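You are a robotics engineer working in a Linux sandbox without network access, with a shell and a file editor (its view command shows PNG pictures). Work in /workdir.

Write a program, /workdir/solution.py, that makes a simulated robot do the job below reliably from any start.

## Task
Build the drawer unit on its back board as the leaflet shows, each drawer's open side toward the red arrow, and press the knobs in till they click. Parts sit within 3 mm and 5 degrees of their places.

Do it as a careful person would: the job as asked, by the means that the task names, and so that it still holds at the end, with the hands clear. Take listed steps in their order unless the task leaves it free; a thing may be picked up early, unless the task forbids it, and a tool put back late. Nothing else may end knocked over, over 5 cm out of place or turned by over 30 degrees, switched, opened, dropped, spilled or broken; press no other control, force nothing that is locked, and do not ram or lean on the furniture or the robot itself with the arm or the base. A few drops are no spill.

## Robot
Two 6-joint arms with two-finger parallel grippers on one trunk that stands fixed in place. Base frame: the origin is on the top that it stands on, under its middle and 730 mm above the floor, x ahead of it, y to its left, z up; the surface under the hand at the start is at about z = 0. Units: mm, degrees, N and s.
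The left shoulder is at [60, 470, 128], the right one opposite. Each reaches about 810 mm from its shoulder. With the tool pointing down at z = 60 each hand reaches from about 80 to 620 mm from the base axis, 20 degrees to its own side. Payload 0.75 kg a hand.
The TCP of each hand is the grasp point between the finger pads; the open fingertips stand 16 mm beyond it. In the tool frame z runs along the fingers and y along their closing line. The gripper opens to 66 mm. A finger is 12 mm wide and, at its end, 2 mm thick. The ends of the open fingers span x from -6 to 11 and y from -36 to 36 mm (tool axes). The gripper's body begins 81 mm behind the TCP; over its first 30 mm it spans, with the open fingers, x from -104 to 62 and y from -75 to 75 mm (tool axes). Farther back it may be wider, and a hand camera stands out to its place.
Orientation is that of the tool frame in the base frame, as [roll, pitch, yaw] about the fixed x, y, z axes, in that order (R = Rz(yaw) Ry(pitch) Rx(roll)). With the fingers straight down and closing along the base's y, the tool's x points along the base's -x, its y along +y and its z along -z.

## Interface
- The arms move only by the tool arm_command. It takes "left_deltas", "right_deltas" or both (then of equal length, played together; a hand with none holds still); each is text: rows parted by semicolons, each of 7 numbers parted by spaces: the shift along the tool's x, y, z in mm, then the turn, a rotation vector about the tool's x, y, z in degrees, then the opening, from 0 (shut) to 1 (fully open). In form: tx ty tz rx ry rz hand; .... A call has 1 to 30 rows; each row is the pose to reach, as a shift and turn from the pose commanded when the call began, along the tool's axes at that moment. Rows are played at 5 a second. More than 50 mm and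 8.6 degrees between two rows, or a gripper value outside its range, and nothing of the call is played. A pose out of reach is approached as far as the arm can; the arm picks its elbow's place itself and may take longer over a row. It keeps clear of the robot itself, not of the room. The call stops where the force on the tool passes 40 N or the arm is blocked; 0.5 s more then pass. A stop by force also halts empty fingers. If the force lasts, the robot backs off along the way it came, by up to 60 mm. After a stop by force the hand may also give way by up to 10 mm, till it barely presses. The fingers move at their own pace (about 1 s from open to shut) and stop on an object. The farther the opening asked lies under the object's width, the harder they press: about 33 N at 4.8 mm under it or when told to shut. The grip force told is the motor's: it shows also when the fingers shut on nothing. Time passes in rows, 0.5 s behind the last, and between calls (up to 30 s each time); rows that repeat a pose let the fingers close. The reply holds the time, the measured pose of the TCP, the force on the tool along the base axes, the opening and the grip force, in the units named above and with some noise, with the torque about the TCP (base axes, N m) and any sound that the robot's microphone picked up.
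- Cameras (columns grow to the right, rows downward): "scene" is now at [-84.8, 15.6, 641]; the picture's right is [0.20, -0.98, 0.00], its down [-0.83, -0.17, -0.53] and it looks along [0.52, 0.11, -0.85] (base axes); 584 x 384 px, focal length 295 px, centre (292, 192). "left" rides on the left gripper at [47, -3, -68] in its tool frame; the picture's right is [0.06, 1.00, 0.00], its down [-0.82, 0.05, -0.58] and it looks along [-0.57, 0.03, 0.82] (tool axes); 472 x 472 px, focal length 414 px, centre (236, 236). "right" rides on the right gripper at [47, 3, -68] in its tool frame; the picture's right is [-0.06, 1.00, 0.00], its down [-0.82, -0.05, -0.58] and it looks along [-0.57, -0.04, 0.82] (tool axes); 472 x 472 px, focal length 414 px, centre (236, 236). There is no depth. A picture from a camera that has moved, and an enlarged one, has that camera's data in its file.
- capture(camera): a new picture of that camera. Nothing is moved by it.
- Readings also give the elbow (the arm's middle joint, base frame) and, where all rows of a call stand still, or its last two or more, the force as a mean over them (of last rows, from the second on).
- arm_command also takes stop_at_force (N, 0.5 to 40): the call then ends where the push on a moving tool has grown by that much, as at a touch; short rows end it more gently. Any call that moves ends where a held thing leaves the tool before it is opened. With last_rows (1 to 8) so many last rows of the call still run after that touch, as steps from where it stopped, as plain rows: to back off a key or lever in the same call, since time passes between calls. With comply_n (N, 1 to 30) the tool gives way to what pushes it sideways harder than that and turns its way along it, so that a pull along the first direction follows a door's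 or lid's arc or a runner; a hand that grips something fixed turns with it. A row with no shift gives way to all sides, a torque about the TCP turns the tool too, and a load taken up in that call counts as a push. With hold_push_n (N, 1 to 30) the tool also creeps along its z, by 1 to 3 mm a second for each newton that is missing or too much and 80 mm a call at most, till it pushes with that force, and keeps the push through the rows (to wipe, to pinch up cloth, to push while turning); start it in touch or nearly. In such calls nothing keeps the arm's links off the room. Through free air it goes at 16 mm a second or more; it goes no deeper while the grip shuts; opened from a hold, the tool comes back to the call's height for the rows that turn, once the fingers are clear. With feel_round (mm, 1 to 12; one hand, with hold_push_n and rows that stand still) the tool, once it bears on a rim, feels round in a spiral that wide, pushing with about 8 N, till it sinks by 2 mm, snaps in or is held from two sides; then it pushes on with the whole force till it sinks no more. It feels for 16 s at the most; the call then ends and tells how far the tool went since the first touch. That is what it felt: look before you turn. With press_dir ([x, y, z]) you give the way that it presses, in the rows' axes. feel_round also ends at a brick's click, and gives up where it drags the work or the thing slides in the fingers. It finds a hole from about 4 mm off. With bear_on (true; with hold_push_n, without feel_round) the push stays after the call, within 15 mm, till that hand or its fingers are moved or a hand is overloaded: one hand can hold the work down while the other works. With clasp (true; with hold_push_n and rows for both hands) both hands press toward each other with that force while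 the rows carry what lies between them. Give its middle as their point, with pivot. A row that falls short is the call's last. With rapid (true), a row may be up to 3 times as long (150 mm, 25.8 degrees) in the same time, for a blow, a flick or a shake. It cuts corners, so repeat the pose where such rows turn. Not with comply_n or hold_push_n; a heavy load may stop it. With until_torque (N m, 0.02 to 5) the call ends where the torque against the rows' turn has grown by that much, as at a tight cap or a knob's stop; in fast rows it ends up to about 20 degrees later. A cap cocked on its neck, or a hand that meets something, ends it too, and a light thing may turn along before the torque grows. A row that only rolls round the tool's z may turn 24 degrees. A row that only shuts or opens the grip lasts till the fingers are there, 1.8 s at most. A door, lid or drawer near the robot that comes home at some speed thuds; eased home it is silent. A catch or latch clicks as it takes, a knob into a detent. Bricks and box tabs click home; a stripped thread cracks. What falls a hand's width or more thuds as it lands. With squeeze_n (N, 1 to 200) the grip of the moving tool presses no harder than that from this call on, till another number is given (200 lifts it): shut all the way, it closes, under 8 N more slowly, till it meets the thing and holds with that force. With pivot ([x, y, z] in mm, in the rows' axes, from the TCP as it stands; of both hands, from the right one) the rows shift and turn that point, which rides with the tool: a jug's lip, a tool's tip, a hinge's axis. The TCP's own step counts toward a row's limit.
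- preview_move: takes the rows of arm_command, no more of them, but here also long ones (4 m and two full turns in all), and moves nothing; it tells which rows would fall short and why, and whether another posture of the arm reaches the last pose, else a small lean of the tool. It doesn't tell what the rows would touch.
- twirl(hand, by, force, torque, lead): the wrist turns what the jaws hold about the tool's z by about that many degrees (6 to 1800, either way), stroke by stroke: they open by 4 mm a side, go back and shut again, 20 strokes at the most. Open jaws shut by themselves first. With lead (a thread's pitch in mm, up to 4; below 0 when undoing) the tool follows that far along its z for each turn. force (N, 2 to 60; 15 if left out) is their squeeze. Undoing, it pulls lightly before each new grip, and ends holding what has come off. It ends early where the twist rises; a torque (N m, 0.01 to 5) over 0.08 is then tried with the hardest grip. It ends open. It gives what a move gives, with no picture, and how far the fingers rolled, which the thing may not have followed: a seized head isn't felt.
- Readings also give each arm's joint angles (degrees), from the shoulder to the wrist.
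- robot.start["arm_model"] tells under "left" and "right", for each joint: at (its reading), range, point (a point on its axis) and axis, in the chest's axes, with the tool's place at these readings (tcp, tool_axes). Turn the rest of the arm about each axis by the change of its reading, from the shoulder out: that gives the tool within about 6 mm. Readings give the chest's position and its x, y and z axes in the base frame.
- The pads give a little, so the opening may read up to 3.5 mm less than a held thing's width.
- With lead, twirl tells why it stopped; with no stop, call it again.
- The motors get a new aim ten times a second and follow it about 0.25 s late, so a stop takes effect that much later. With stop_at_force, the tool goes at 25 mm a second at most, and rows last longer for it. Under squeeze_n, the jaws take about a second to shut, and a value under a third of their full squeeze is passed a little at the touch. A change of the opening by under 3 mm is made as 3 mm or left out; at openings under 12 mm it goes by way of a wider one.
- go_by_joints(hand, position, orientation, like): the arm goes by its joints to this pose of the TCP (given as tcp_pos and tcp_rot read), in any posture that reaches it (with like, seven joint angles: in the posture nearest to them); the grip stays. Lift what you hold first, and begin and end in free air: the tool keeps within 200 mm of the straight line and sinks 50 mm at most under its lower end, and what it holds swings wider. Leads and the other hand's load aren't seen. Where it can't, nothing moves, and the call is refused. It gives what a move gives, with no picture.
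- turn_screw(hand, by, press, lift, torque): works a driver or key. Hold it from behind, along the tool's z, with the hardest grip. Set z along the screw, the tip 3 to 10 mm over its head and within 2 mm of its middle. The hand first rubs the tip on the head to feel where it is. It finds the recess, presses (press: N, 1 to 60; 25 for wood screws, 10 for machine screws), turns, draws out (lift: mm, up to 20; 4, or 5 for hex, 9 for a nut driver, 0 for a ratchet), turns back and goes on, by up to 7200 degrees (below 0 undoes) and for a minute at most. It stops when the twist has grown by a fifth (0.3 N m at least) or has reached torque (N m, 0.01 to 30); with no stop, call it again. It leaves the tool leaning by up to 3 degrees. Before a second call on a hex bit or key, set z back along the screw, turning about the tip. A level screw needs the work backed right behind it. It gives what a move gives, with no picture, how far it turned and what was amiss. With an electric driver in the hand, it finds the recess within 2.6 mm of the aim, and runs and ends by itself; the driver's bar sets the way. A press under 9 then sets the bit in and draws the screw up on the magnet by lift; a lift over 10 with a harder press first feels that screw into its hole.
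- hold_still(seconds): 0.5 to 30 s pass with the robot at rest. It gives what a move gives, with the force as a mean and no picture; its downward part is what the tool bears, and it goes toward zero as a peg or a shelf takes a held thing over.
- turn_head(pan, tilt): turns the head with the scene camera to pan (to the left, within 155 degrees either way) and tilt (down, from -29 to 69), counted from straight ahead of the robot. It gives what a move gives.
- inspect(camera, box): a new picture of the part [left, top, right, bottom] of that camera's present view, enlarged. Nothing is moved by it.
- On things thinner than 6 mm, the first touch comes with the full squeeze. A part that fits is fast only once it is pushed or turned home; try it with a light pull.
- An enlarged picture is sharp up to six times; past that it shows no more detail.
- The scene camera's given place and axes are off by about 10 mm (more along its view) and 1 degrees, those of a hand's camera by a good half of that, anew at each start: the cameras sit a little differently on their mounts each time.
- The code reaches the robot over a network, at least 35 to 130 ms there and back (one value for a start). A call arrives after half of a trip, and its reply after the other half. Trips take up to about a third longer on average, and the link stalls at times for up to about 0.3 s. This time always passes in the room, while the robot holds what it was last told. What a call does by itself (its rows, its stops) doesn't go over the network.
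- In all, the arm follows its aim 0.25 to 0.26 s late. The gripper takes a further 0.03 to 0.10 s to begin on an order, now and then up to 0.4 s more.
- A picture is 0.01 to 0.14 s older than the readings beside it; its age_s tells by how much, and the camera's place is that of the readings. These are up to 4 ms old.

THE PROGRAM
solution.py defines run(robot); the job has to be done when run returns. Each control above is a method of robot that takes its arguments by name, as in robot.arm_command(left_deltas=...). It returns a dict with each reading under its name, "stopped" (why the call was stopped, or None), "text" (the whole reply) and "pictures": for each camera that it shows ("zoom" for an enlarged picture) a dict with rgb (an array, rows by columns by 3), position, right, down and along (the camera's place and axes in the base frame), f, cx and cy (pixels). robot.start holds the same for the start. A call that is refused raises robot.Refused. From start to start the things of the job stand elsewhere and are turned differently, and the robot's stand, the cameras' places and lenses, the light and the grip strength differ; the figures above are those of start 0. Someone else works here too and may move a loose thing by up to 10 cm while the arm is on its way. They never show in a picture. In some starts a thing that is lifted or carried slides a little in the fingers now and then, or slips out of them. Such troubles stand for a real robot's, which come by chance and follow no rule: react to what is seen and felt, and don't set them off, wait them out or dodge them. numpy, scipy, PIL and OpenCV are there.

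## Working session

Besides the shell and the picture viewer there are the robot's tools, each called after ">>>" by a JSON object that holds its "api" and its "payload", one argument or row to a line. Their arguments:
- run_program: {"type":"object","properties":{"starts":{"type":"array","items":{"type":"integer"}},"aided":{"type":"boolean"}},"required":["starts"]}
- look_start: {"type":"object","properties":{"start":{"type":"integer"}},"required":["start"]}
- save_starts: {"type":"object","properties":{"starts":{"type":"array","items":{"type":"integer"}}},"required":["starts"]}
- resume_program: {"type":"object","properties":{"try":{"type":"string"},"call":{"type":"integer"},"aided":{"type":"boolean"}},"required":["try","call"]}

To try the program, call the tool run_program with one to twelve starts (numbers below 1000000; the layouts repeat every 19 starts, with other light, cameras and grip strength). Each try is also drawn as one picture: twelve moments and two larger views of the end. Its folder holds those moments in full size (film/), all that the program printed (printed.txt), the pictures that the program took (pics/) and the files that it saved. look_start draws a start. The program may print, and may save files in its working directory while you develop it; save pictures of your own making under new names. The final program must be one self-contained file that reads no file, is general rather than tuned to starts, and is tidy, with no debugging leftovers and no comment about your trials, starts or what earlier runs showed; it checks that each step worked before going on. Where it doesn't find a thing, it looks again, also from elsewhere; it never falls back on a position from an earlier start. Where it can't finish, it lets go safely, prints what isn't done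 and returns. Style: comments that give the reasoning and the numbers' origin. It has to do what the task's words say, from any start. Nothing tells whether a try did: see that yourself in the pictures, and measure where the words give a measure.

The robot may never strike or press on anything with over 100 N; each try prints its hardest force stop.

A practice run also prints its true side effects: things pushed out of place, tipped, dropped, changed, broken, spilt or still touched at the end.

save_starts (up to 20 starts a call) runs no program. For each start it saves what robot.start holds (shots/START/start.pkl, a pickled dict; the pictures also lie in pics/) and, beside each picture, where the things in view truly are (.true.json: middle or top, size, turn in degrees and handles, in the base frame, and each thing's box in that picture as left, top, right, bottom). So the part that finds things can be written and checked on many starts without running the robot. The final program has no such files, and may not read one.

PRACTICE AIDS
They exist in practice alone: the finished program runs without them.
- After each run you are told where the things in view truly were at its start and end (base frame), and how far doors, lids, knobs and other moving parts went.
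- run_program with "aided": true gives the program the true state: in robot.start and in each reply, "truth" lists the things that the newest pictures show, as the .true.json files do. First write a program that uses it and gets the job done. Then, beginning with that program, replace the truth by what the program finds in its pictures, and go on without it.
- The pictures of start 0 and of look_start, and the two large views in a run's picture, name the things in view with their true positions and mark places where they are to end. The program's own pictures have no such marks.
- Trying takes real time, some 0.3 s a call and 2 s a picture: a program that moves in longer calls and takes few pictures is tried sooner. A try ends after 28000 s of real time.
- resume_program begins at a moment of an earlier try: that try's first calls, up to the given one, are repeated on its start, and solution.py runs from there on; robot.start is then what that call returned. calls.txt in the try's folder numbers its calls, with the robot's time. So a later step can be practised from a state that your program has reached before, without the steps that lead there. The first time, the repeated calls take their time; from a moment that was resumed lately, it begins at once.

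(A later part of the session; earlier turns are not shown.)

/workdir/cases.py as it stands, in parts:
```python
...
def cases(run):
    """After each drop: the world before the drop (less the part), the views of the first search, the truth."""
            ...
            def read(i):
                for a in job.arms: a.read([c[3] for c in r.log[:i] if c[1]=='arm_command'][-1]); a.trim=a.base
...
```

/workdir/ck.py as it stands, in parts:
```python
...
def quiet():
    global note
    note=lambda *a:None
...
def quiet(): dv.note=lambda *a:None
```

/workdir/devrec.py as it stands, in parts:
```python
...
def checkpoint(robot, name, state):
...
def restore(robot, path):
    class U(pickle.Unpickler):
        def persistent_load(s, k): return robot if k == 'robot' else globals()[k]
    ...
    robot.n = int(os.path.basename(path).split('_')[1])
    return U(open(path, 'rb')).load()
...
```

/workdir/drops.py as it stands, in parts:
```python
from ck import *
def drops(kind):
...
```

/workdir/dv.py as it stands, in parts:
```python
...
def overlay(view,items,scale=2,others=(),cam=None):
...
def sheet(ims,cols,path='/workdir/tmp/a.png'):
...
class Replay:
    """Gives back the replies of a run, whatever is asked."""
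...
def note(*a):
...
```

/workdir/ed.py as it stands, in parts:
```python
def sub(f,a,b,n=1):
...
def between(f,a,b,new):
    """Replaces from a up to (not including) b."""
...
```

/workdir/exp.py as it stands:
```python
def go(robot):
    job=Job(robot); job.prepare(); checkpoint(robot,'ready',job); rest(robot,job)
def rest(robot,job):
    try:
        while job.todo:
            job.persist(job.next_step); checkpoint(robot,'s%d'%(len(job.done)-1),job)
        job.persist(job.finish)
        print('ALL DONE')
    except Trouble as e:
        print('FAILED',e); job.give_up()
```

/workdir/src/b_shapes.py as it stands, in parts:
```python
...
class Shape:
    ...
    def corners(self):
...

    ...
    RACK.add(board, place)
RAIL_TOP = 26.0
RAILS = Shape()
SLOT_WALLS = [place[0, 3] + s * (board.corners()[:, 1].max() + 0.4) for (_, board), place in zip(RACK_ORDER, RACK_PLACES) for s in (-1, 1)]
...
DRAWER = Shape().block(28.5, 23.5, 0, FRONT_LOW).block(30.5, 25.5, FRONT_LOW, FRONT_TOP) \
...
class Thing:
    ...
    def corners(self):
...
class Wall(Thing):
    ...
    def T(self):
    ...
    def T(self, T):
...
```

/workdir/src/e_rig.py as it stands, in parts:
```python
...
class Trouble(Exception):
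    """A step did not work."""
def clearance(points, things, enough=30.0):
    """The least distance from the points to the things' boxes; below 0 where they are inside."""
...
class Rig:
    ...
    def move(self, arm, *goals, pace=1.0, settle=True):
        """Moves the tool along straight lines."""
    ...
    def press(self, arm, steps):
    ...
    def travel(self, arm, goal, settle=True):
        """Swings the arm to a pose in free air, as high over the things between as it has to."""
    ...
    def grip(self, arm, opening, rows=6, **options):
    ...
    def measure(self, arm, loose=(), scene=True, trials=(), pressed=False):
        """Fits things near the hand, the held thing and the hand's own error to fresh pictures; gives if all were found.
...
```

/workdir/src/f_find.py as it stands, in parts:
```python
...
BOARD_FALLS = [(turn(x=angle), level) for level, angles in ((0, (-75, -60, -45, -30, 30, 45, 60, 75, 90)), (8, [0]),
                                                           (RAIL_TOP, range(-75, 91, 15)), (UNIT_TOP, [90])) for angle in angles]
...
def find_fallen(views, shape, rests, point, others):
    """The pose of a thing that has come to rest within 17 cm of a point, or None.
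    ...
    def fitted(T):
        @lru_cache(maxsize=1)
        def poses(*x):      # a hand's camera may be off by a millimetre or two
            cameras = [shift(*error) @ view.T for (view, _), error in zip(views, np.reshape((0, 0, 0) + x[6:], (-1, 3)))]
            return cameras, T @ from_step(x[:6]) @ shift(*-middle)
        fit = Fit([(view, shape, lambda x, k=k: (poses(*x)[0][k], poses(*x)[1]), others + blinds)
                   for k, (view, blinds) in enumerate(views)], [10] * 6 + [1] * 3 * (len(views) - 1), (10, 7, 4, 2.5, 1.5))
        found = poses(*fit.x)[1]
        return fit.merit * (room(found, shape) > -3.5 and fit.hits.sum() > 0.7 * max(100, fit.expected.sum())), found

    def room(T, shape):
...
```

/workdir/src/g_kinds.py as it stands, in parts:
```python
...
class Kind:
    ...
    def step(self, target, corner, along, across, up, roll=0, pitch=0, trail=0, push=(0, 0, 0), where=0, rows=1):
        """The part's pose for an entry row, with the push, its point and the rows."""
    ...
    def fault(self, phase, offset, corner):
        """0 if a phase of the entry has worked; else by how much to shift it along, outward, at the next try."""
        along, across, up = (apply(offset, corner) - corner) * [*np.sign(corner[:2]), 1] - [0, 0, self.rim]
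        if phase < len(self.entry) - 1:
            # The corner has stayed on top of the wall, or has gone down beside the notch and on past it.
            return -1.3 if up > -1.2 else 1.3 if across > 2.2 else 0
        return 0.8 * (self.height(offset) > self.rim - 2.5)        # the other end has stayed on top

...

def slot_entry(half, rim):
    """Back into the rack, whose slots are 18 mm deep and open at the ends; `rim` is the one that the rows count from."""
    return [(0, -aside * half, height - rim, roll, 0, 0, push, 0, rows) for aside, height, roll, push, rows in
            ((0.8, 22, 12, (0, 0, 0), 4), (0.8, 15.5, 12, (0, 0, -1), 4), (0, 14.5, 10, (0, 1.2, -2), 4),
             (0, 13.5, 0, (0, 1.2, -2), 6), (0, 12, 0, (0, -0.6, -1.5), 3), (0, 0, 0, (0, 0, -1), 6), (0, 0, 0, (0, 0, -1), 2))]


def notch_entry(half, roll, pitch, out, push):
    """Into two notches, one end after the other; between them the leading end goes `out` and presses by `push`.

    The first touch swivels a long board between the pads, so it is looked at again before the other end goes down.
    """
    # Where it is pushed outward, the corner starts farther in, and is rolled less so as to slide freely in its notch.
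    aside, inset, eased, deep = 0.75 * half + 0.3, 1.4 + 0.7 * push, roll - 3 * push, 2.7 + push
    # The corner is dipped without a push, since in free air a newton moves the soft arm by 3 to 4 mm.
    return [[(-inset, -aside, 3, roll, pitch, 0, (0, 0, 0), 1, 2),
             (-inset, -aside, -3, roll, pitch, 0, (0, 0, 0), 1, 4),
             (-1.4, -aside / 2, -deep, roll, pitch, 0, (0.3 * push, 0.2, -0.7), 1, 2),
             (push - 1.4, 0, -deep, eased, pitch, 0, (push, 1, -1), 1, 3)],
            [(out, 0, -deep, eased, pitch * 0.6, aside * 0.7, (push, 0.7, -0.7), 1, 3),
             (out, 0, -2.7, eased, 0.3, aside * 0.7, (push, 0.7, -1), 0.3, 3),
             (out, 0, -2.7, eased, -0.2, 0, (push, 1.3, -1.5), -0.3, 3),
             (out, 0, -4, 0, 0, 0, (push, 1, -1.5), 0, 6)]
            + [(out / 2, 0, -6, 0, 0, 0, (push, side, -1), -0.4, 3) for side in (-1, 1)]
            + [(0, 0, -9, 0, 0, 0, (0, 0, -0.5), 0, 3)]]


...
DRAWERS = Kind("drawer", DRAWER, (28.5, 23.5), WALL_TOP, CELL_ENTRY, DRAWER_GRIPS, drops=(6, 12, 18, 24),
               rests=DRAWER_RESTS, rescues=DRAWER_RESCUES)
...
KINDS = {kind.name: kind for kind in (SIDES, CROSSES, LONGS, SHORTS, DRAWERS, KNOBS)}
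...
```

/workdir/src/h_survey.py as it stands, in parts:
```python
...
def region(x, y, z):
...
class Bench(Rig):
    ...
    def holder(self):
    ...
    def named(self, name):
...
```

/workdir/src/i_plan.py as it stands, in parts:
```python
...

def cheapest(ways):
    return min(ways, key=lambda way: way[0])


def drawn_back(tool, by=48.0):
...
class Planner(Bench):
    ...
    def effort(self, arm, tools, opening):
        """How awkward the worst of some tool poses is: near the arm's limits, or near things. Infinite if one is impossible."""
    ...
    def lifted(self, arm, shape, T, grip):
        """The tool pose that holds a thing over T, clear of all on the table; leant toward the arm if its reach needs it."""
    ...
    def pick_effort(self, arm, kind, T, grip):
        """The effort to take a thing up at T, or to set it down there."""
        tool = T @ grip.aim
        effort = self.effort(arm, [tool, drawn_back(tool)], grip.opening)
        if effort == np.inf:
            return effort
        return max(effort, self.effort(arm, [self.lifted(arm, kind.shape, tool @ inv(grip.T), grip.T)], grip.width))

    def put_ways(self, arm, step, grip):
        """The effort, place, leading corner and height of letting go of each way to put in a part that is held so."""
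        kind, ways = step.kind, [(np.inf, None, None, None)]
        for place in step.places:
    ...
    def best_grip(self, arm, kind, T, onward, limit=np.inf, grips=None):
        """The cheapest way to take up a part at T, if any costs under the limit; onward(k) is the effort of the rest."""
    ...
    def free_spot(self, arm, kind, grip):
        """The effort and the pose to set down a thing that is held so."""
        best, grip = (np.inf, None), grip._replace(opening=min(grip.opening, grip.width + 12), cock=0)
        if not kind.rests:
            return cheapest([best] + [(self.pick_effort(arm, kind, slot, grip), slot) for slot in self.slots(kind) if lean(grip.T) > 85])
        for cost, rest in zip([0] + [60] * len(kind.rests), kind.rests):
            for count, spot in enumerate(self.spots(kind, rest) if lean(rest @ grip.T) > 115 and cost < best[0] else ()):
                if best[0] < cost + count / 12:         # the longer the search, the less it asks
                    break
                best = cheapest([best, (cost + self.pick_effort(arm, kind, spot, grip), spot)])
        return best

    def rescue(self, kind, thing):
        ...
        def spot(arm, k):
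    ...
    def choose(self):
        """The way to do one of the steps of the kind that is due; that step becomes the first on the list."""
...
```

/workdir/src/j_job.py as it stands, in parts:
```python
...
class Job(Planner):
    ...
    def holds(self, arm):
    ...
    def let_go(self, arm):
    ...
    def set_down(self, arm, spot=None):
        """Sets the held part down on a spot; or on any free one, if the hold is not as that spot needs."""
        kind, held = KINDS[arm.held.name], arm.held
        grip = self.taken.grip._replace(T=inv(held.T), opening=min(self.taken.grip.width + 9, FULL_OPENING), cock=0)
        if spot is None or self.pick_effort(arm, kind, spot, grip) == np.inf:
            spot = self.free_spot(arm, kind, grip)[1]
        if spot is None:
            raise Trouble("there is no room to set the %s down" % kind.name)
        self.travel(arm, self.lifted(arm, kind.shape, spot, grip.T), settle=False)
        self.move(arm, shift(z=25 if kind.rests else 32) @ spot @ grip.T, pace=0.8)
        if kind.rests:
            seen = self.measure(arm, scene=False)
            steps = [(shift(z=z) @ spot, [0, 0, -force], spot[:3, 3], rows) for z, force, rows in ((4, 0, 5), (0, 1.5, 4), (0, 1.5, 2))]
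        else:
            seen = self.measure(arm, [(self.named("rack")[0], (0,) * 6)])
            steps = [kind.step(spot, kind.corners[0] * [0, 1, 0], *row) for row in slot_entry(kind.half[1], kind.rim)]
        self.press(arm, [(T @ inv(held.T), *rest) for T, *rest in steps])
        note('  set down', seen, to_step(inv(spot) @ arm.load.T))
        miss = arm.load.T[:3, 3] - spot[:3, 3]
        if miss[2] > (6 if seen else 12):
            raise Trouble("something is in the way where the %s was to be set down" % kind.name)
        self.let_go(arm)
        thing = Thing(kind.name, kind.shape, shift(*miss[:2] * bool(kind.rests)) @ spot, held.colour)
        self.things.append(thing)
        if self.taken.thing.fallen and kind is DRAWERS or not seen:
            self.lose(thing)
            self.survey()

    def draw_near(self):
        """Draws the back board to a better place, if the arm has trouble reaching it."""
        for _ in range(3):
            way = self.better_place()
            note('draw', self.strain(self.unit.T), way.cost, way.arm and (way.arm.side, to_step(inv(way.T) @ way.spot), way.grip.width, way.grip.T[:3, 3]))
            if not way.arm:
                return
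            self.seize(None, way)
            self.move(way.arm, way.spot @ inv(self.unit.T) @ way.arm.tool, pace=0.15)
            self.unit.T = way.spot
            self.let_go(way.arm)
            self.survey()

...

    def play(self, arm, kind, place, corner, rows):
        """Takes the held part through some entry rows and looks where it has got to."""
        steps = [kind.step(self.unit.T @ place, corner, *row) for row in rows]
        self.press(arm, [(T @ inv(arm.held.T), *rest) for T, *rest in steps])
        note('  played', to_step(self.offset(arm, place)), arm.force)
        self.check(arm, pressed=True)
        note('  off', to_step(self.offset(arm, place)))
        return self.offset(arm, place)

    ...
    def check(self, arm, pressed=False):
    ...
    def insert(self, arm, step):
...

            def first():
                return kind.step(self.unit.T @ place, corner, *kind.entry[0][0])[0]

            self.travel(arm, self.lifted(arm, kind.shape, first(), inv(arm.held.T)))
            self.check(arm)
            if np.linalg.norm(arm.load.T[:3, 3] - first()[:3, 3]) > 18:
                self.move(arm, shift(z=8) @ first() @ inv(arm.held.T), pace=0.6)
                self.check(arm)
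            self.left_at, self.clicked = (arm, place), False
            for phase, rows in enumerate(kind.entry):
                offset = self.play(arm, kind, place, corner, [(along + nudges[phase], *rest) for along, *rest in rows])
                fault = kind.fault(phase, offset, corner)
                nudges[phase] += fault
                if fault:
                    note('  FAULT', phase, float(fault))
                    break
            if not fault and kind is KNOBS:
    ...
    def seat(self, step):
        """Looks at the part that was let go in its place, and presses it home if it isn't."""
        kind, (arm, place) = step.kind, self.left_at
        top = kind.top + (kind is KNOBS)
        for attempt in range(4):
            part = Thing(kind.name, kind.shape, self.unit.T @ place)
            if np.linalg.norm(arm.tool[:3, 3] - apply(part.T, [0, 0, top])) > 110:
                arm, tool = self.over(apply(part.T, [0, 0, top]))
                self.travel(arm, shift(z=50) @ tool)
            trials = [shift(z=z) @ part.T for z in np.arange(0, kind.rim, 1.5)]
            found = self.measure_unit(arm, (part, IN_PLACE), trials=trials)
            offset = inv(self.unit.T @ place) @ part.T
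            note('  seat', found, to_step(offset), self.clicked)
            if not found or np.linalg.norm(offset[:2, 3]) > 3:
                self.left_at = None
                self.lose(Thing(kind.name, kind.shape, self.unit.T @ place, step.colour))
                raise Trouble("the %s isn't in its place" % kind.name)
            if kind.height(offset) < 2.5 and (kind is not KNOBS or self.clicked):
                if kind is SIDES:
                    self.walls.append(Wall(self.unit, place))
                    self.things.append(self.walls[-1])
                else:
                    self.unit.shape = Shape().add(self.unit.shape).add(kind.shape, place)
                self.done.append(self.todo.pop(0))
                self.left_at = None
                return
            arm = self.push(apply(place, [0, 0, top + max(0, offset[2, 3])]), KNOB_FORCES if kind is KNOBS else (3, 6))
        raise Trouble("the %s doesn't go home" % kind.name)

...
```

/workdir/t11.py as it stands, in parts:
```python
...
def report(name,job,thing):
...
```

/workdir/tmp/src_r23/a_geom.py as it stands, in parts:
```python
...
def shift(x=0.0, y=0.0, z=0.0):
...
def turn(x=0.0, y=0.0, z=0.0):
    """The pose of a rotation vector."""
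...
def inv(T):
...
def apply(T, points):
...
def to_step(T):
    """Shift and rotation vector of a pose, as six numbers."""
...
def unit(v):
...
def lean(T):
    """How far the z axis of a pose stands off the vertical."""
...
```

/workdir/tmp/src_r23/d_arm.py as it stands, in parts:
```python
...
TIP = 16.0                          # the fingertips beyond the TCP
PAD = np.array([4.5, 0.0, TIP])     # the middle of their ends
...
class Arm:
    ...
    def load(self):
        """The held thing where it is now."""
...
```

```bash
cd /workdir; cat t.py; cat t12.py
```

```text
from cases import *
import drops
RESTS=[(turn(x=a),l) for l,aa in((0,(-90,-75,-60,-45,-30,30,45,60,75,90)),(8,(0,)),(26,range(-90,91,15))) for a in aa]
C=[c for c in cases(24) if c['part'].shape is not DRAWER]
for name,job,k,T0,at,v,hv,truth in sum([drops.drops(k) for k in ('board','divider')],[]):
    tr=min(truth,key=lambda t:-min(np.linalg.norm(t['centre']-o.corners.mean(0)) for o in job.things))
    C.append(dict(name=name,job=job,part=Thing(k.name,k.shape,T0),at=at[:3,3],views=[w for w in(v,hv) if w],blinds=[[],[]],truth=tr))
for c in C[int(sys.argv[1])::2]:
    part=c['part']; t=time.time()
    T=find_fallen(list(zip(c['views'],c['blinds'])),part.shape,RESTS,c['at'],c['job'].things)
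    tr=c['truth']; b=c['job'].left.base
    print(c['name'],part.name,tr and (apply(b,tr['centre']).round(),tr['yaw'],tr['tilt']),T is not None and (apply(T,[0,0,KINDS[part.name].top/2]).round(),round(heading(T)),round(lean(T))),'%.0fs'%(time.time()-t),flush=True)
from cases import *
import drops
RESTS=[(turn(*axis*angle),0) for axis in np.eye(3)[:2] for angle in range(-75,91,15)]
C=[c for c in cases(24) if c['part'].shape is DRAWER]
for name,job,k,T0,at,v,hv,truth in drops.drops('drawer'):
    tr=max(truth,key=lambda t:min(np.linalg.norm(t['centre']-o.corners.mean(0)) for o in job.things)*(np.linalg.norm(t['centre'][:2]-at[:2,3])<150))
    C.append(dict(name=name,job=job,part=Thing(k.name,k.shape,T0),at=at[:3,3],views=[w for w in(v,hv) if w],blinds=[[],[]],truth=tr))
for c in C[int(sys.argv[1])::2]:
    part=c['part']; t=time.time()
    T=find_fallen(list(zip(c['views'],c['blinds'])),part.shape,RESTS,c['at'],c['job'].things)
    tr=c['truth']; b=c['job'].left.base
    print(c['name'],tr and (apply(b,tr['centre']).round(),tr['yaw'],tr['tilt']),T is not None and (apply(T,[0,0,KINDS[part.name].top/2]).round(),round(heading(T)),round(lean(T))),'%.0fs'%(time.time()-t),flush=True)
```

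```bash
cd /workdir; cp -r src tmp/src_c11; cat > /tmp/e1.py <<'EOF'
from ed import *
# 3. nothing else between the fingers
sub('i_plan.py','''        effort = self.effort(arm, [tool, drawn_back(tool)], grip.opening)
        if effort == np.inf:
            return effort
''','''        effort = self.effort(arm, [tool, drawn_back(tool)], grip.opening)
        if effort == np.inf:
            return effort
        middle = apply(T, kind.shape.corners()).mean(0)
        others = [thing for thing in self.things if np.linalg.norm(thing.corners.mean(0) - middle) > 3]
        if clearance(apply(tool, BETWEEN_FINGERS * [1, grip.opening, 1]), others) < 1:
            return np.inf
''')
sub('i_plan.py','''

def cheapest(ways):''','''BETWEEN_FINGERS = region([PAD[0]], np.linspace(-0.5, 0.5, 9), (TIP - 1, 0))     # y in parts of the opening


def cheapest(ways):''')
# 1. look-ahead
sub('i_plan.py','''                best = cheapest([best, (cost + self.pick_effort(arm, kind, spot, grip), spot)])
        return best
''','''                effort = cost + self.pick_effort(arm, kind, spot, grip)
                # It is laid on its side only where a hand can stand it up next.
                if effort < best[0] and (not cost or any(self.best_grip(each, kind, spot, lambda k: 0, 70).arm for each in self.arms)):
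                    best = effort, spot
        return best
''')
EOF
python3 /tmp/e1.py; ./build.sh exp.py; head -20 dv.py; cat > t13.py <<'EOF'
from ck import *
quiet()
r=Replay('runs/024_start3'); r.t=0
for f in sorted(glob.glob('runs/024_start3/ck_*_r.pkl'))[-9:]:
    job=restore(r,f); t=time.time()
    if job.todo[0].kind is not DRAWERS or job.holder(): continue
    way=job.choose()
    print(f,[(d.T[:3,3].round(),d.T[:3,2].round(1),d.T[:3,1].round(1),d.fallen) for d in job.named('drawer') if d.fallen],round(way.cost) if way.arm else None,way.arm and (way.arm.side,way.grip.width,round(lean(way.grip.T)),way.spot is not None and (way.spot[:3,3].round(),way.spot[:3,2].round(1))),'%.0fs'%(time.time()-t),flush=True)
EOF
export OMP_NUM_THREADS=1 OPENBLAS_NUM_THREADS=1; ls runs/024_start3/ck*; timeout 550 python3 t13.py
```

```text
2396 solution.py
# offline helpers
import glob,pickle,json,sys,time
for f in sorted(glob.glob('/workdir/src/[a-y]_*.py')): exec(compile(open(f).read(),f,'exec'))
np.set_printoptions(suppress=True,linewidth=170,precision=2)
def loadpic(f):
    f=f[:-4] if f.endswith('.png') else f
    j=json.load(open(f+'.json')); j['rgb']=cv2.imread(f+'.png')[:,:,::-1].copy(); return j
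def overlay(view,items,scale=2,others=(),cam=None):
    im=cv2.resize(view.rgb.astype(np.uint8),None,fx=scale,fy=scale,interpolation=cv2.INTER_CUBIC)
    cam=view.T if cam is None else cam
    for k,t in enumerate(items):
        p,a=visible_edges(view,cam,t.shape,t.T,[o for o in [*items,*others] if o is not t],2)
        for u in view.pixels(apply(inv(cam)@t.T,p))*scale:
            cv2.circle(im,(int((u[0]-.5)*16),int((u[1]-.5)*16)),10,[(255,0,0),(0,255,255),(0,80,255),(255,0,255)][k%4],-1,cv2.LINE_AA,4)
    return im
def sheet(ims,cols,path='/workdir/tmp/a.png'):
    h=max(i.shape[0] for i in ims);w=max(i.shape[1] for i in ims); M=np.zeros((h*((len(ims)+cols-1)//cols),w*cols,3),np.uint8)
    for k,i in enumerate(ims): M[(k//cols)*h:(k//cols)*h+i.shape[0],(k%cols)*w:(k%cols)*w+i.shape[1]]=i
    cv2.imwrite(path,M[:,:,::-1])
def picfiles(folder): return sorted((f for f in glob.glob(folder+'/pics/*.png') if '/000_' not in f),key=lambda f:int(f.split('/')[-1].split('_')[0]))
runs/024_start3/ck_032_ready.pkl
runs/024_start3/ck_057_r.pkl
runs/024_start3/ck_097_s0.pkl
runs/024_start3/ck_1118_r.pkl
runs/024_start3/ck_1221_r.pkl
runs/024_start3/ck_123_r.pkl
runs/024_start3/ck_1322_r.pkl
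runs/024_start3/ck_144_s1.pkl
runs/024_start3/ck_184_s2.pkl
runs/024_start3/ck_206_r.pkl
runs/024_start3/ck_243_s3.pkl
runs/024_start3/ck_280_s4.pkl
runs/024_start3/ck_300_r.pkl
runs/024_start3/ck_354_s5.pkl
runs/024_start3/ck_386_s6.pkl
runs/024_start3/ck_410_s7.pkl
runs/024_start3/ck_428_r.pkl
runs/024_start3/ck_442_r.pkl
runs/024_start3/ck_467_s8.pkl
runs/024_start3/ck_492_s9.pkl
runs/024_start3/ck_503_r.pkl
runs/024_start3/ck_520_r.pkl
runs/024_start3/ck_544_s10.pkl
runs/024_start3/ck_560_r.pkl
runs/024_start3/ck_588_s11.pkl
runs/024_start3/ck_692_r.pkl
runs/024_start3/ck_794_r.pkl
runs/024_start3/ck_896_r.pkl
runs/024_start3/ck_998_r.pkl
runs/024_start3/ck_428_r.pkl [(array([ 299., -261.,   91.]), array([-0.3, -0.3, -0.9]), array([ 0.7, -0.7,  0. ]), np.True_)] 31 ('left', 51, 150, False) 1s
runs/024_start3/ck_442_r.pkl [(array([ 299., -261.,   91.]), array([-0.3, -0.3, -0.9]), array([ 0.7, -0.7,  0. ]), np.True_)] 23 ('left', 51, 160, False) 1s
runs/024_start3/ck_503_r.pkl [(array([ 299., -261.,   91.]), array([-0.3, -0.3, -0.9]), array([ 0.7, -0.7,  0. ]), np.True_)] 46 ('left', 61, 150, False) 0s
runs/024_start3/ck_520_r.pkl [(array([ 299., -261.,   91.]), array([-0.3, -0.3, -0.9]), array([ 0.7, -0.7,  0. ]), np.True_)] 46 ('left', 61, 150, False) 0s
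runs/024_start3/ck_560_r.pkl [(array([ 299., -261.,   91.]), array([-0.3, -0.3, -0.9]), array([ 0.7, -0.7,  0. ]), np.True_)] 56 ('right', 51, 140, False) 2s
runs/024_start3/ck_692_r.pkl [(array([197., -36.,  24.]), array([-0.5,  0.9,  0. ]), array([-0.,  0., -1.]), np.True_)] 233 ('right', 57, 45, (array([145., -44.,  24.]), array([0., 1., 0.]))) 1s
runs/024_start3/ck_794_r.pkl [(array([198., -37.,  24.]), array([-0.5,  0.9,  0. ]), array([-0.,  0., -1.]), np.True_)] 233 ('right', 57, 45, (array([145., -44.,  24.]), array([0., 1., 0.]))) 1s
runs/024_start3/ck_896_r.pkl [(array([198., -36.,  24.]), array([-0.5,  0.9,  0. ]), array([-0.,  0., -1.]), np.True_)] 233 ('right', 57, 45, (array([145., -44.,  24.]), array([0., 1., 0.]))) 1s
runs/024_start3/ck_998_r.pkl [(array([197., -36.,  24.]), array([-0.5,  0.9,  0. ]), array([-0.,  0., -1.]), np.True_)] 233 ('right', 57, 45, (array([145., -44.,  24.]), array([0., 1., 0.]))) 1s
```

```bash
cd /workdir; cat > /tmp/e2.py <<'EOF'
from ed import *
between('j_job.py','''        self.travel(arm, self.lifted(arm, kind.shape, spot, grip.T), settle=False)
        self.move(arm, shift(z=25 if kind.rests else 32)''','''        self.let_go(arm)
        thing = Thing(kind.name''','''        if kind.rests:
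            self.travel(arm, self.lifted(arm, kind.shape, spot, grip.T), settle=False)
            self.move(arm, shift(z=25) @ spot @ grip.T, pace=0.8)
            seen = self.measure(arm, scene=False)
            self.press(arm, [(shift(z=z) @ spot @ inv(held.T), [0, 0, -force], spot[:3, 3], rows)
                             for z, force, rows in ((4, 0, 5), (0, 1.5, 4), (0, 1.5, 2))])
        else:
            seen = self.into_rack(arm, kind, spot)
        note('  set down', seen, to_step(inv(spot) @ arm.load.T))
        miss = arm.load.T[:3, 3] - spot[:3, 3]
        if miss[2] > (6 if seen else 12):
            raise Trouble("something is in the way where the %s was to be set down" % kind.name)
''')
sub('j_job.py','''    def draw_near(self):''','''    def into_rack(self, arm, kind, slot):
        """Lowers the held board into a slot of the rack; gives whether it has gone in."""
        def look():
            if not self.holds(arm) or not self.measure(arm, [(self.named("rack")[0], (0,) * 6)]):
                raise Trouble("the rack or the held part isn't where it should be")

        for side in (1, -1, 1):
            corner = kind.corners[0] * [0, side, 0]
            entry, rest = ([kind.step(slot, corner, *row) for row in rows] for rows in slot_entry(kind.half[1], kind.rim))
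            self.approach(arm, lambda: entry[0][0], corner, look)
            self.carry_through(arm, entry)
            look()
            note('  in slot', to_step(inv(slot) @ arm.load.T))
            if (inv(slot) @ arm.load.T)[2, 3] < SLOT_DEPTH - 2.5:
                self.carry_through(arm, rest)
                return True
            self.move(arm, shift(z=25) @ arm.tool, pace=0.3)
        return False

    def draw_near(self):''')
sub('j_job.py','''    def play(self, arm, kind, place, corner, rows):
        """Takes the held part through some entry rows and looks where it has got to."""
        steps = [kind.step(self.unit.T @ place, corner, *row) for row in rows]
        self.press(arm, [(T @ inv(arm.held.T), *rest) for T, *rest in steps])
''','''    def carry_through(self, arm, steps):
        self.press(arm, [(T @ inv(arm.held.T), *rest) for T, *rest in steps])

    def approach(self, arm, goal, corner, look):
        """Brings the held part just over the pose goal(), until a look shows its corner within a millimetre.

        The play in the joints, which the readings don't show, shifts the hand by up to 3 mm on the way.
        """
        self.travel(arm, self.lifted(arm, arm.held.shape, goal(), inv(arm.held.T)))
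        for count in range(5):
            look()
            miss = apply(arm.load.T, corner) - apply(goal(), corner)
            note('  approach', miss)
            if count == 4 or np.linalg.norm(miss[:2]) < 1 and miss[2] < 9:
                return
            self.move(arm, shift(z=3 + miss[2] / 25) @ goal() @ inv(arm.held.T), pace=0.6)

    def play(self, arm, kind, place, corner, rows):
        """Takes the held part through some entry rows and looks where it has got to."""
        self.carry_through(arm, [kind.step(self.unit.T @ place, corner, *row) for row in rows])
''')
between('j_job.py','''
            def first():''','''            self.left_at, self.clicked = (arm, place), False''','''            self.approach(arm, lambda: kind.step(self.unit.T @ place, corner, *kind.entry[0][0])[0], corner, lambda: self.check(arm))
''')
between('g_kinds.py','''def slot_entry''','''def notch_entry''','''def slot_entry(half, rim):
    """Back into the rack, whose slots are open at the ends; `rim` is the one that the rows count from."""
    return [[(0, -aside * half, SLOT_DEPTH + up - rim, roll, 0, 0, push, 0, rows) for aside, up, roll, push, rows in phase] for phase in
            (((0.8, 4, 12, (0, 0, 0), 2), (0.8, -2.5, 12, (0, 0, 0), 4), (0, -3.5, 10, (0, 1.2, -1), 4),
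              (0, -4.5, 0, (0, 1.2, -1.5), 6), (0, -6, 0, (0, -0.6, -1.5), 3)),
             ((0, -SLOT_DEPTH, 0, (0, 0, -1), 6), (0, -SLOT_DEPTH, 0, (0, 0, -1), 2)))]


''')
sub('b_shapes.py','RAIL_TOP = 26.0\n','RAIL_TOP, SLOT_DEPTH = 26.0, 18.0\n')
sub('g_kinds.py','return -1.3 if up > -1.2 else 1.3 if across > 2.2 else 0','return 1.3 if along < -2.7 or up < -1.2 and across > 2.2 else -1.3 * (up > -1.2)')
EOF
python3 /tmp/e2.py; ./build.sh exp.py; grep -h -B2 -A0 "FAULT 0" runs/02[34]*/notes.txt | grep -v "^--" | grep -v measure | head -60
```

```text
2423 solution.py
  held [-0.69  0.19 -1.36  0.42 -2.14  0.68]
  off [  1.19  -2.2   78.09 -13.26   3.31  -0.02]
  FAULT 0 -1.30
  held [ 3.43  0.16 -0.19 -0.05 -2.27 -0.14]
  off [-0.17 -3.15  7.18 -0.08 -1.43  0.4 ]
  FAULT 0 0.80
  held [ 1.27 -0.11 -1.81  0.46 -0.97  0.4 ]
  off [  1.14  -0.24  78.03 -12.62   3.78  -0.31]
  FAULT 0 -1.30
  held [ 3.8  -0.14  4.76  0.19 -3.91 -0.88]
  off [-0.14 -0.1   4.59  0.07  2.41  0.1 ]
  FAULT 0 0.80
  held [-0.75  0.01 -0.48  0.17  0.16 -0.  ]
  off [-2.8  -4.92 75.49 13.89  3.48 -1.27]
  FAULT 0 1.30
  held [-0.56  0.09 25.07 -0.24 -0.26  0.27]
  off [ -2.48   1.66  83.79 -11.26   3.64   0.77]
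  FAULT 0 1.30
  held [ 0.54  0.03 -0.71 -0.05 -0.17  0.17]
  off [ -3.69   3.22  74.12 -14.16   4.28   0.87]
  FAULT 0 1.30
  held [-0.67 -0.22 -1.39 -0.68  3.2  -0.  ]
  off [-4.52 -0.44  4.29  0.89  3.25  0.05]
  FAULT 0 0.80
  held [ 0.52  0.03 -0.03 -0.05  0.08 -0.04]
  off [ -3.16   2.71  87.83 -11.49   3.8    0.94]
  FAULT 0 1.30
  held [ 4.66 -0.1   6.17 -0.31 -0.45 -0.13]
  off [ 1.78  1.46 73.49  0.37  0.03 -0.08]
  FAULT 0 0.80
```

```bash
cd /workdir; export OMP_NUM_THREADS=1 OPENBLAS_NUM_THREADS=1; cat > t14.py <<'EOF'
# finds all dropped boards once and stores them
from cases import *
import drops
quiet()
C=[c for c in cases(24) if c['part'].shape is not DRAWER]
for name,job,k,T0,at,v,hv,truth in sum([drops.drops(k) for k in ('board','divider')],[]):
    C.append(dict(name=name,job=job,part=Thing(k.name,k.shape,T0),at=at[:3,3],views=[w for w in(v,hv) if w],blinds=[[],[]]))
out=[]
for c in C[int(sys.argv[1])::2]:
    T=find_fallen(list(zip(c['views'],c['blinds'])),c['part'].shape,BOARD_FALLS,c['at'],c['job'].things)
    job=c['job']
    if not hasattr(job,'walls'): job.walls=[]
    job.mistrust=Counter()
    checkpoint(type('R',(),dict(n=0,t=0))(),'bd_'+c['name'].replace('/','_').replace(':','_'),(job,c['part'].name,T))
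EOF
mkdir -p tmp/bd; cd tmp/bd; ln -sfn /workdir/runs runs; ln -sfn /workdir/shots shots; (PYTHONPATH=/workdir python3 /workdir/t14.py 0 & PYTHONPATH=/workdir python3 /workdir/t14.py 1; wait) 2>&1 | tail; ls
```

```text
  File "/workdir/cases.py", line 1, in <module>
    from ck import *
  File "/workdir/ck.py", line 1, in <module>
    from dv import *
  File "/workdir/dv.py", line 3, in <module>
    for f in sorted(glob.glob('/workdir/src/[a-y]_*.py')): exec(compile(open(f).read(),f,'exec'))
                                                           ~~~~^^^^^^^^^^^^^^^^^^^^^^^^^^^^^^^^^^
  File "/workdir/src/a_geom.py", line 6, in <module>
    import cv2
ModuleNotFoundError: No module named 'cv2'
runs
shots
```

```bash
cd /workdir; echo $PYTHONPATH; export OMP_NUM_THREADS=1 OPENBLAS_NUM_THREADS=1; cd tmp/bd; (python3 /workdir/t14.py 0 & python3 /workdir/t14.py 1; wait) 2>&1 | tail; ls
```

```text
checkpoint bd_4_40 after call 0 t 0
checkpoint bd_4_345 after call 0 t 0
checkpoint bd_44_245 after call 0 t 0
checkpoint bd_6_226 after call 0 t 0
Traceback (most recent call last):
  File "/workdir/t14.py", line 14, in <module>
    checkpoint(type('R',(),dict(n=0,t=0))(),'bd_'+c['name'].replace('/','_').replace(':','_'),(job,c['part'].name,T))
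    ~~~~~~~~~~^^^^^^^^^^^^^^^^^^^^^^^^^^^^^^^^^^^^^^^^^^^^^^^^^^^^^^^^^^^^^^^^^^^^^^^^^^^^^^^^^^^^^^^^^^^^^^^^^^^^^^^
  File "<string>", line 38, in checkpoint
_pickle.PicklingError: Can't pickle <class 'drops.R'>: attribute lookup R on drops failed
ck_000_bd_0_d0.pkl
ck_000_bd_14_d0.pkl
ck_000_bd_1_124.pkl
ck_000_bd_1_210.pkl
ck_000_bd_1_60.pkl
ck_000_bd_33_60.pkl
ck_000_bd_3_105.pkl
ck_000_bd_3_190.pkl
ck_000_bd_3_286.pkl
ck_000_bd_3_38.pkl
ck_000_bd_44_119.pkl
ck_000_bd_44_245.pkl
ck_000_bd_4_282.pkl
ck_000_bd_4_345.pkl
ck_000_bd_4_40.pkl
ck_000_bd_6_226.pkl
ck_000_bd_6_77.pkl
runs
shots
```

```bash
cd /workdir; export OMP_NUM_THREADS=1 OPENBLAS_NUM_THREADS=1; sed -i 's/^    job.mistrust=Counter()/    job.mistrust=Counter(); job.robot=None/' t14.py; cd tmp/bd; (python3 /workdir/t14.py 0 & python3 /workdir/t14.py 1; wait) 2>&1 | tail -1; cd /workdir; cat > t15.py <<'EOF'
from t11 import *
for f in sorted(glob.glob('tmp/bd/ck_*.pkl'))[int(sys.argv[1])::2]:
    if sys.argv[2:] and f[17:-4] not in sys.argv[2:]: continue
    job,kn,T=restore(type('R',(),{})(),f)
    if T is None: print(f,'not found'); continue
    thing=Thing(kn,KINDS[kn].shape,T,fallen=True); job.things.append(thing)
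    report(f[17:-4],job,thing)
EOF
(python3 t15.py 0 & python3 t15.py 1; wait) 2>&1
```

```text
checkpoint bd_33_d2 after call 0 t 0
0_d0 side  [ 98. -26.  66.] [-0. -0.  1.] [ 0.66 -0.75 -0.  ] ('left', 0, 'cock', 0, 'lean', 0, array([ 4.,  0., 67.]), False) 0.0s
tmp/bd/ck_000_bd_14_d0.pkl not found
15_d1 cross [-0.  1. 51.] [-0. -0. -1.] [-0.  1. -0.] ('left', 21, 'cock', 0, 'lean', 10, array([-2.,  0., 68.]), False) 0.3s
15_d0 side  [82.  4. 48.] [-0.  0.  1.] [ 0.01 -1.    0.  ] ('left', 100, 'cock', 0, 'lean', 0, array([ 4.,  0., 75.]), array([82.,  0.])) 0.5s
1_124 side  [ 82. -22.  48.] [-0. -0.  1.] [-0. -1. -0.] ('left', 100, 'cock', 0, 'lean', 0, array([ 4.,  0., 75.]), array([82., -0.])) 0.9s
1_60 side  [ 82. -31.  48.] [ 0. -0.  1.] [-0. -1. -0.] ('left', 16, 'cock', 0, 'lean', 0, array([ 4.,  0., 67.]), False) 0.2s
26_d1 long  [-42.  12.  48.] [-0. -0.  1.] [-0. -1. -0.] ('left', 0, 'cock', 0, 'lean', 0, array([ 4.,  0., 59.]), False) 0.1s
15_d2 cross [70.  1. 33.] [ 1.    0.02 -0.  ] [ 0.02 -1.    0.  ] ('left', 135, 'cock', -35, 'lean', 55, array([-88.,   0.,  69.]), array([41., -0.])) 0.9s
26_d3 short [-22.   1.  30.] [ 1. -0. -0.] [0. 1. 0.] ('left', 174, 'cock', -44, 'lean', 46, array([48.,  0., 68.]), array([-41.,   8.])) 0.8s
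1_210 cross [ 97. 105.   5.] [0.07 1.   0.  ] [-1.    0.07  0.  ] None 1.3s
26_d0 cross [41. 11. 48.] [ 0. -0.  1.] [ 0.01 -1.   -0.  ] ('left', 0, 'cock', 0, 'lean', 0, array([ 4.,  0., 67.]), False) 0.0s
26_d2 short [-123.   -5.   48.] [ 0. -0.  1.] [-0.  1.  0.] ('left', 11, 'cock', 0, 'lean', 0, array([-4.,  0., 67.]), False) 0.1s
33_60 side  [94.  2. 68.] [ 0.18 -0.   -0.98] [ 0.01  1.   -0.  ] ('left', 119, 'cock', 12, 'lean', 2, array([ 4.,  0., 86.]), array([123.,   0.])) 0.7s
33_d1 long  [-41.  -1.  48.] [-0. -0.  1.] [-0. -1. -0.] ('left', 2, 'cock', 0, 'lean', 0, array([-4.,  0., 59.]), False) 0.1s
33_d3 short [-33.  -1.  28.] [1. 0. 0.] [-0.  1. -0.] None 0.6s
2_d0 side  [168.  80.   6.] [ 0.3   0.95 -0.  ] [ 0.95 -0.3   0.  ] None 1.0s
33_d0 cross [42.  1. 47.] [-0.  0.  1.] [-0.01 -1.    0.  ] ('left', 0, 'cock', 0, 'lean', 0, array([ 4.,  0., 67.]), False) 0.0s
33_d2 short [-122.   14.   48.] [ 0. -0.  1.] [ 0. -1. -0.] ('left', 7, 'cock', 0, 'lean', 0, array([ 4.,  0., 67.]), False) 0.1s
3_105 side  [82.  9. 49.] [-0.01  0.    1.  ] [ 0.01 -1.    0.  ] ('left', 100, 'cock', 0, 'lean', 0, array([ 4.,  0., 75.]), array([82.,  0.])) 0.9s
3_286 short [-82.  19.  49.] [-0. -0.  1.] [-0.  1.  0.] ('left', 9, 'cock', 0, 'lean', 0, array([-4.,  0., 67.]), False) 0.3s
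37_d0 side  [137.  -5.  33.] [ 0.98 -0.2  -0.  ] [-0.2  -0.98 -0.  ] ('left', 136, 'cock', -35, 'lean', 55, array([-65.,   0.,  65.]), array([123.,   0.])) 0.9s
44_119 cross [40. 11. 49.] [-0.  0.  1.] [ 0. -1.  0.] ('left', 4, 'cock', 0, 'lean', 0, array([ 4.,  0., 67.]), False) 0.1s
3_190 cross [40. -1. 49.] [-0. -0.  1.] [-0.01 -1.   -0.  ] ('left', 4, 'cock', 0, 'lean', 0, array([-4.,  0., 67.]), False) 0.1s
4_282 short [-83.   5.  50.] [ 0. -0.  1.] [-0.  1.  0.] ('left', 3, 'cock', 0, 'lean', 0, array([ 4.,  0., 67.]), False) 0.1s
3_38 side  [123.   1.  49.] [-0.  0.  1.] [-0. -1.  0.] ('left', 11, 'cock', 0, 'lean', 0, array([-4.,  0., 67.]), False) 0.1s
4_40 side  [56. -0. 70.] [ 0.34  0.01 -0.94] [-0.    1.    0.01] ('left', 119, 'cock', 12, 'lean', 8, array([ 4.,  0., 86.]), array([82.,  0.])) 0.6s
tmp/bd/ck_000_bd_44_245.pkl not found
4_345 short [-77.   8.  31.] [ 0.99  0.12 -0.  ] [-0.12  0.99  0.01] ('left', 142, 'cock', 44, 'lean', 46, array([-1.,  0., 68.]), array([-82.,   0.])) 0.8s
6_226 long  [-41.   1.  48.] [-0.  0.  1.] [ 0. -1.  0.] ('left', 0, 'cock', 0, 'lean', 0, array([ 4.,  0., 59.]), False) 0.1s
6_77 side  [71. -0. 70.] [ 0. -0. -1.] [-0.01  1.   -0.  ] ('left', 107, 'cock', 0, 'lean', 0, array([ 4.,  0., 75.]), array([82.,  0.])) 0.4s
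```

```bash
cd /workdir; export OMP_NUM_THREADS=1 OPENBLAS_NUM_THREADS=1; cat drops.py; cat > t16.py <<'EOF'
from cases import *
import drops
C=[c for c in cases(24) if c['name']=='44:245']
for name,job,k,T0,at,v,hv,truth in sum([drops.drops(k) for k in ('board',)],[]):
    if name=='14/d0':
        tr=min(truth,key=lambda t:-min(np.linalg.norm(t['centre']-o.corners.mean(0)) for o in job.things))
        C.append(dict(name=name,job=job,part=Thing(k.name,k.shape,T0),at=at[:3,3],views=[w for w in(v,hv) if w],blinds=[[],[]],truth=tr))
RESTS=[(turn(x=a),l) for l,aa in((0,(-90,-75,-60,-45,-30,30,45,60,75,90)),(8,(0,)),(26,range(-90,91,15))) for a in aa]
ims=[]
for c in C:
    print(c['name'],c['truth'])
    for R in (RESTS,BOARD_FALLS):
        T=find_fallen(list(zip(c['views'],c['blinds'])),c['part'].shape,R,c['at'],c['job'].things)
        print(T)
    ims+=[overlay(v,[],600/max(v.size)) for v in c['views']]
sheet(ims,2)
EOF
python3 t16.py 2>&1 | tail -40; cat notes.txt 2>/dev/null | tail -3
```

```text
from ck import *
def drops(kind):
    out=[]
    for f in sorted(glob.glob('runs/022_*/ck_*_d*.pkl')):
        r=type('R',(),{})(); job,k,T0,at,v,hv,truth=restore(r,f)
        if kind in k.name: out.append((f[14:16].strip('/')+'/'+f.split('_')[-1][:-4],job,k,T0,at,v,hv,truth))
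    return out
def thumb(name,v,size=300,box=None):
    im=v.rgb.astype(np.uint8)
    if box is not None: im=im[box[1]:box[3],box[0]:box[2]]
    s=size/max(im.shape[:2]); im=np.ascontiguousarray(cv2.resize(im,None,fx=s,fy=s,interpolation=cv2.INTER_AREA)); cv2.putText(im,name,(3,14),0,0.5,(255,0,0),1); return im
if __name__=='__main__':
    ims=[]
    for name,job,k,T0,at,v,hv,truth in sum([drops(k) for k in sys.argv[1:]],[]):
        ims.append(thumb('%s %s h%d'%(name,k.name[:5],at[2,3]-T0[2,3]),hv if k is KNOBS and hv else v,int(330)))
    sheet(ims,5)
44:245 {'name': 'short divider', 'centre': [218.0, 335.0, 61.0], 'size': [109.0, 6.0, 75.0], 'yaw': -90.0, 'tilt': 23, 'foot_top_z': [26.0, 97.0]}
  fallen []
None
  fallen []
None
14/d0 {'name': 'side board', 'centre': [427.0, 334.0, 61.0], 'size': [142.0, 12.0, 83.0], 'yaw': -90.0, 'tilt': 23, 'foot_top_z': [20.0, 101.0]}
  fallen []
None
  fallen []
None
```

View /workdir/tmp/a.png

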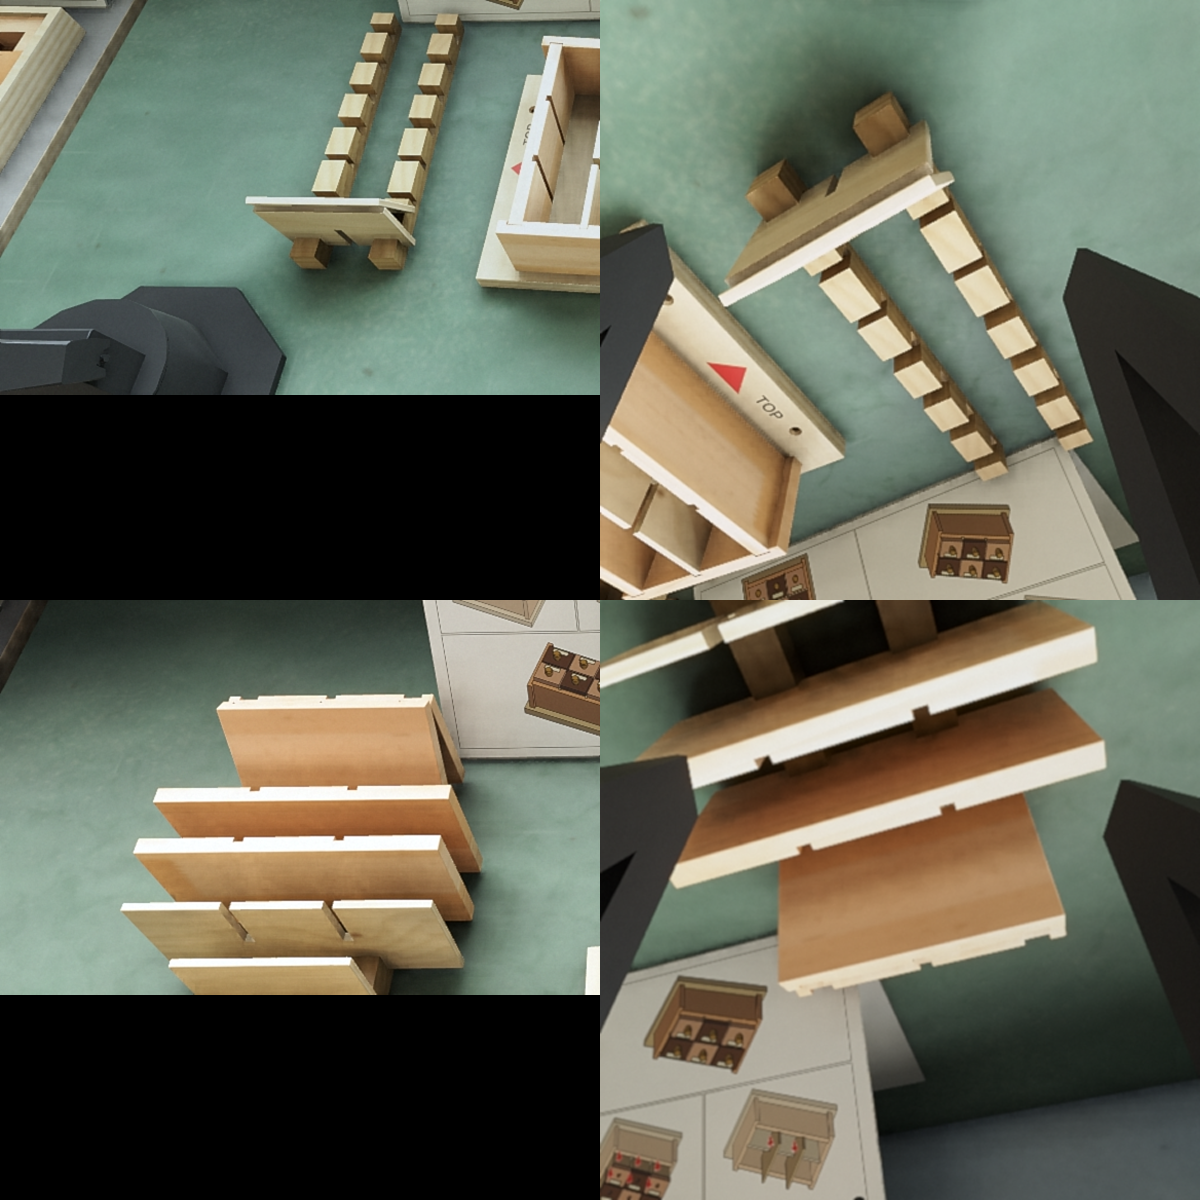

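```bash
cd /workdir; diff tmp/src_r23/f_find.py src/f_find.py | head -5; ls -la tmp | tail -20; export OMP_NUM_THREADS=1 OPENBLAS_NUM_THREADS=1; cat > t16.py <<'EOF'
from cases import *
import drops,dv
C=[c for c in cases(24) if c['name']=='44:245']
for name,job,k,T0,at,v,hv,truth in sum([drops.drops(k) for k in ('board',)],[]):
    if name=='14/d0':
        tr=min(truth,key=lambda t:-min(np.linalg.norm(t['centre']-o.corners.mean(0)) for o in job.things))
        C.append(dict(name=name,job=job,part=Thing(k.name,k.shape,T0),at=at[:3,3],views=[w for w in(v,hv) if w],blinds=[[],[]],truth=tr))
src=open('src/f_find.py').read()
src=src.replace("        found = poses(*fit.x)[1]\n","        found = poses(*fit.x)[1]\n        print('   ',T[:3,3].round(),round(lean(T)),'->',apply(found,middle).round(),round(lean(found)),round(fit.merit),round(room(found,shape),1),fit.hits,fit.expected) if fit.merit>-5 else 0\n")
exec(src,dv.__dict__)
for c in C:
    print(c['name'],apply(c['job'].left.base,c['truth']['centre']))
    T=dv.find_fallen(list(zip(c['views'],c['blinds'])),c['part'].shape,BOARD_FALLS,c['at'],c['job'].things)
EOF
python3 t16.py 2>&1 | tail -60
```

```text
56,57c56
< def strange(view, things):
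<     """The pixels that show neither the green mat nor a known thing."""
---
> def not_mat(view):
-rw-r--r--  1 agent agent     827 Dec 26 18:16 r5.py
drwxr-xr-x  2 agent agent    4096 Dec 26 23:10 src_c11
drwxr-xr-x  2 agent agent    4096 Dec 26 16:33 src_c3
drwxr-xr-x  2 agent agent    4096 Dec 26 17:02 src_c4
drwxr-xr-x  2 agent agent    4096 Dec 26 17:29 src_c5
drwxr-xr-x  2 agent agent    4096 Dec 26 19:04 src_r20
drwxr-xr-x  2 agent agent    4096 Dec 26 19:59 src_r21
drwxr-xr-x  2 agent agent    4096 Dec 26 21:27 src_r23
-rw-r--r--  1 agent agent   77531 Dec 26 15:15 srv.pkl
-rw-r--r--  1 agent agent   53349 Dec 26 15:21 srv_left.pkl
-rw-r--r--  1 agent agent   53349 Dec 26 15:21 srv_right.pkl
-rw-r--r--  1 agent agent   26634 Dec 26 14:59 summ.txt
-rw-r--r--  1 agent agent    1165 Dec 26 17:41 t0.txt
-rw-r--r--  1 agent agent     971 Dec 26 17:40 t1.txt
-rw-r--r--  1 agent agent   21881 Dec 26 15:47 top.txt
-rw-r--r--  1 agent agent    2967 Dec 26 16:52 tw.txt
-rw-r--r--  1 agent agent    1175 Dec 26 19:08 tw0.txt
-rw-r--r--  1 agent agent     970 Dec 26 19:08 tw1.txt
-rw-r--r--  1 agent agent     348 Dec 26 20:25 tw_a.txt
-rw-r--r--  1 agent agent     379 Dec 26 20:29 tw_b.txt
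44:245 [221.83 340.04  61.  ]
  fallen []
14/d0 [424.33 326.27  61.  ]
  fallen []
```

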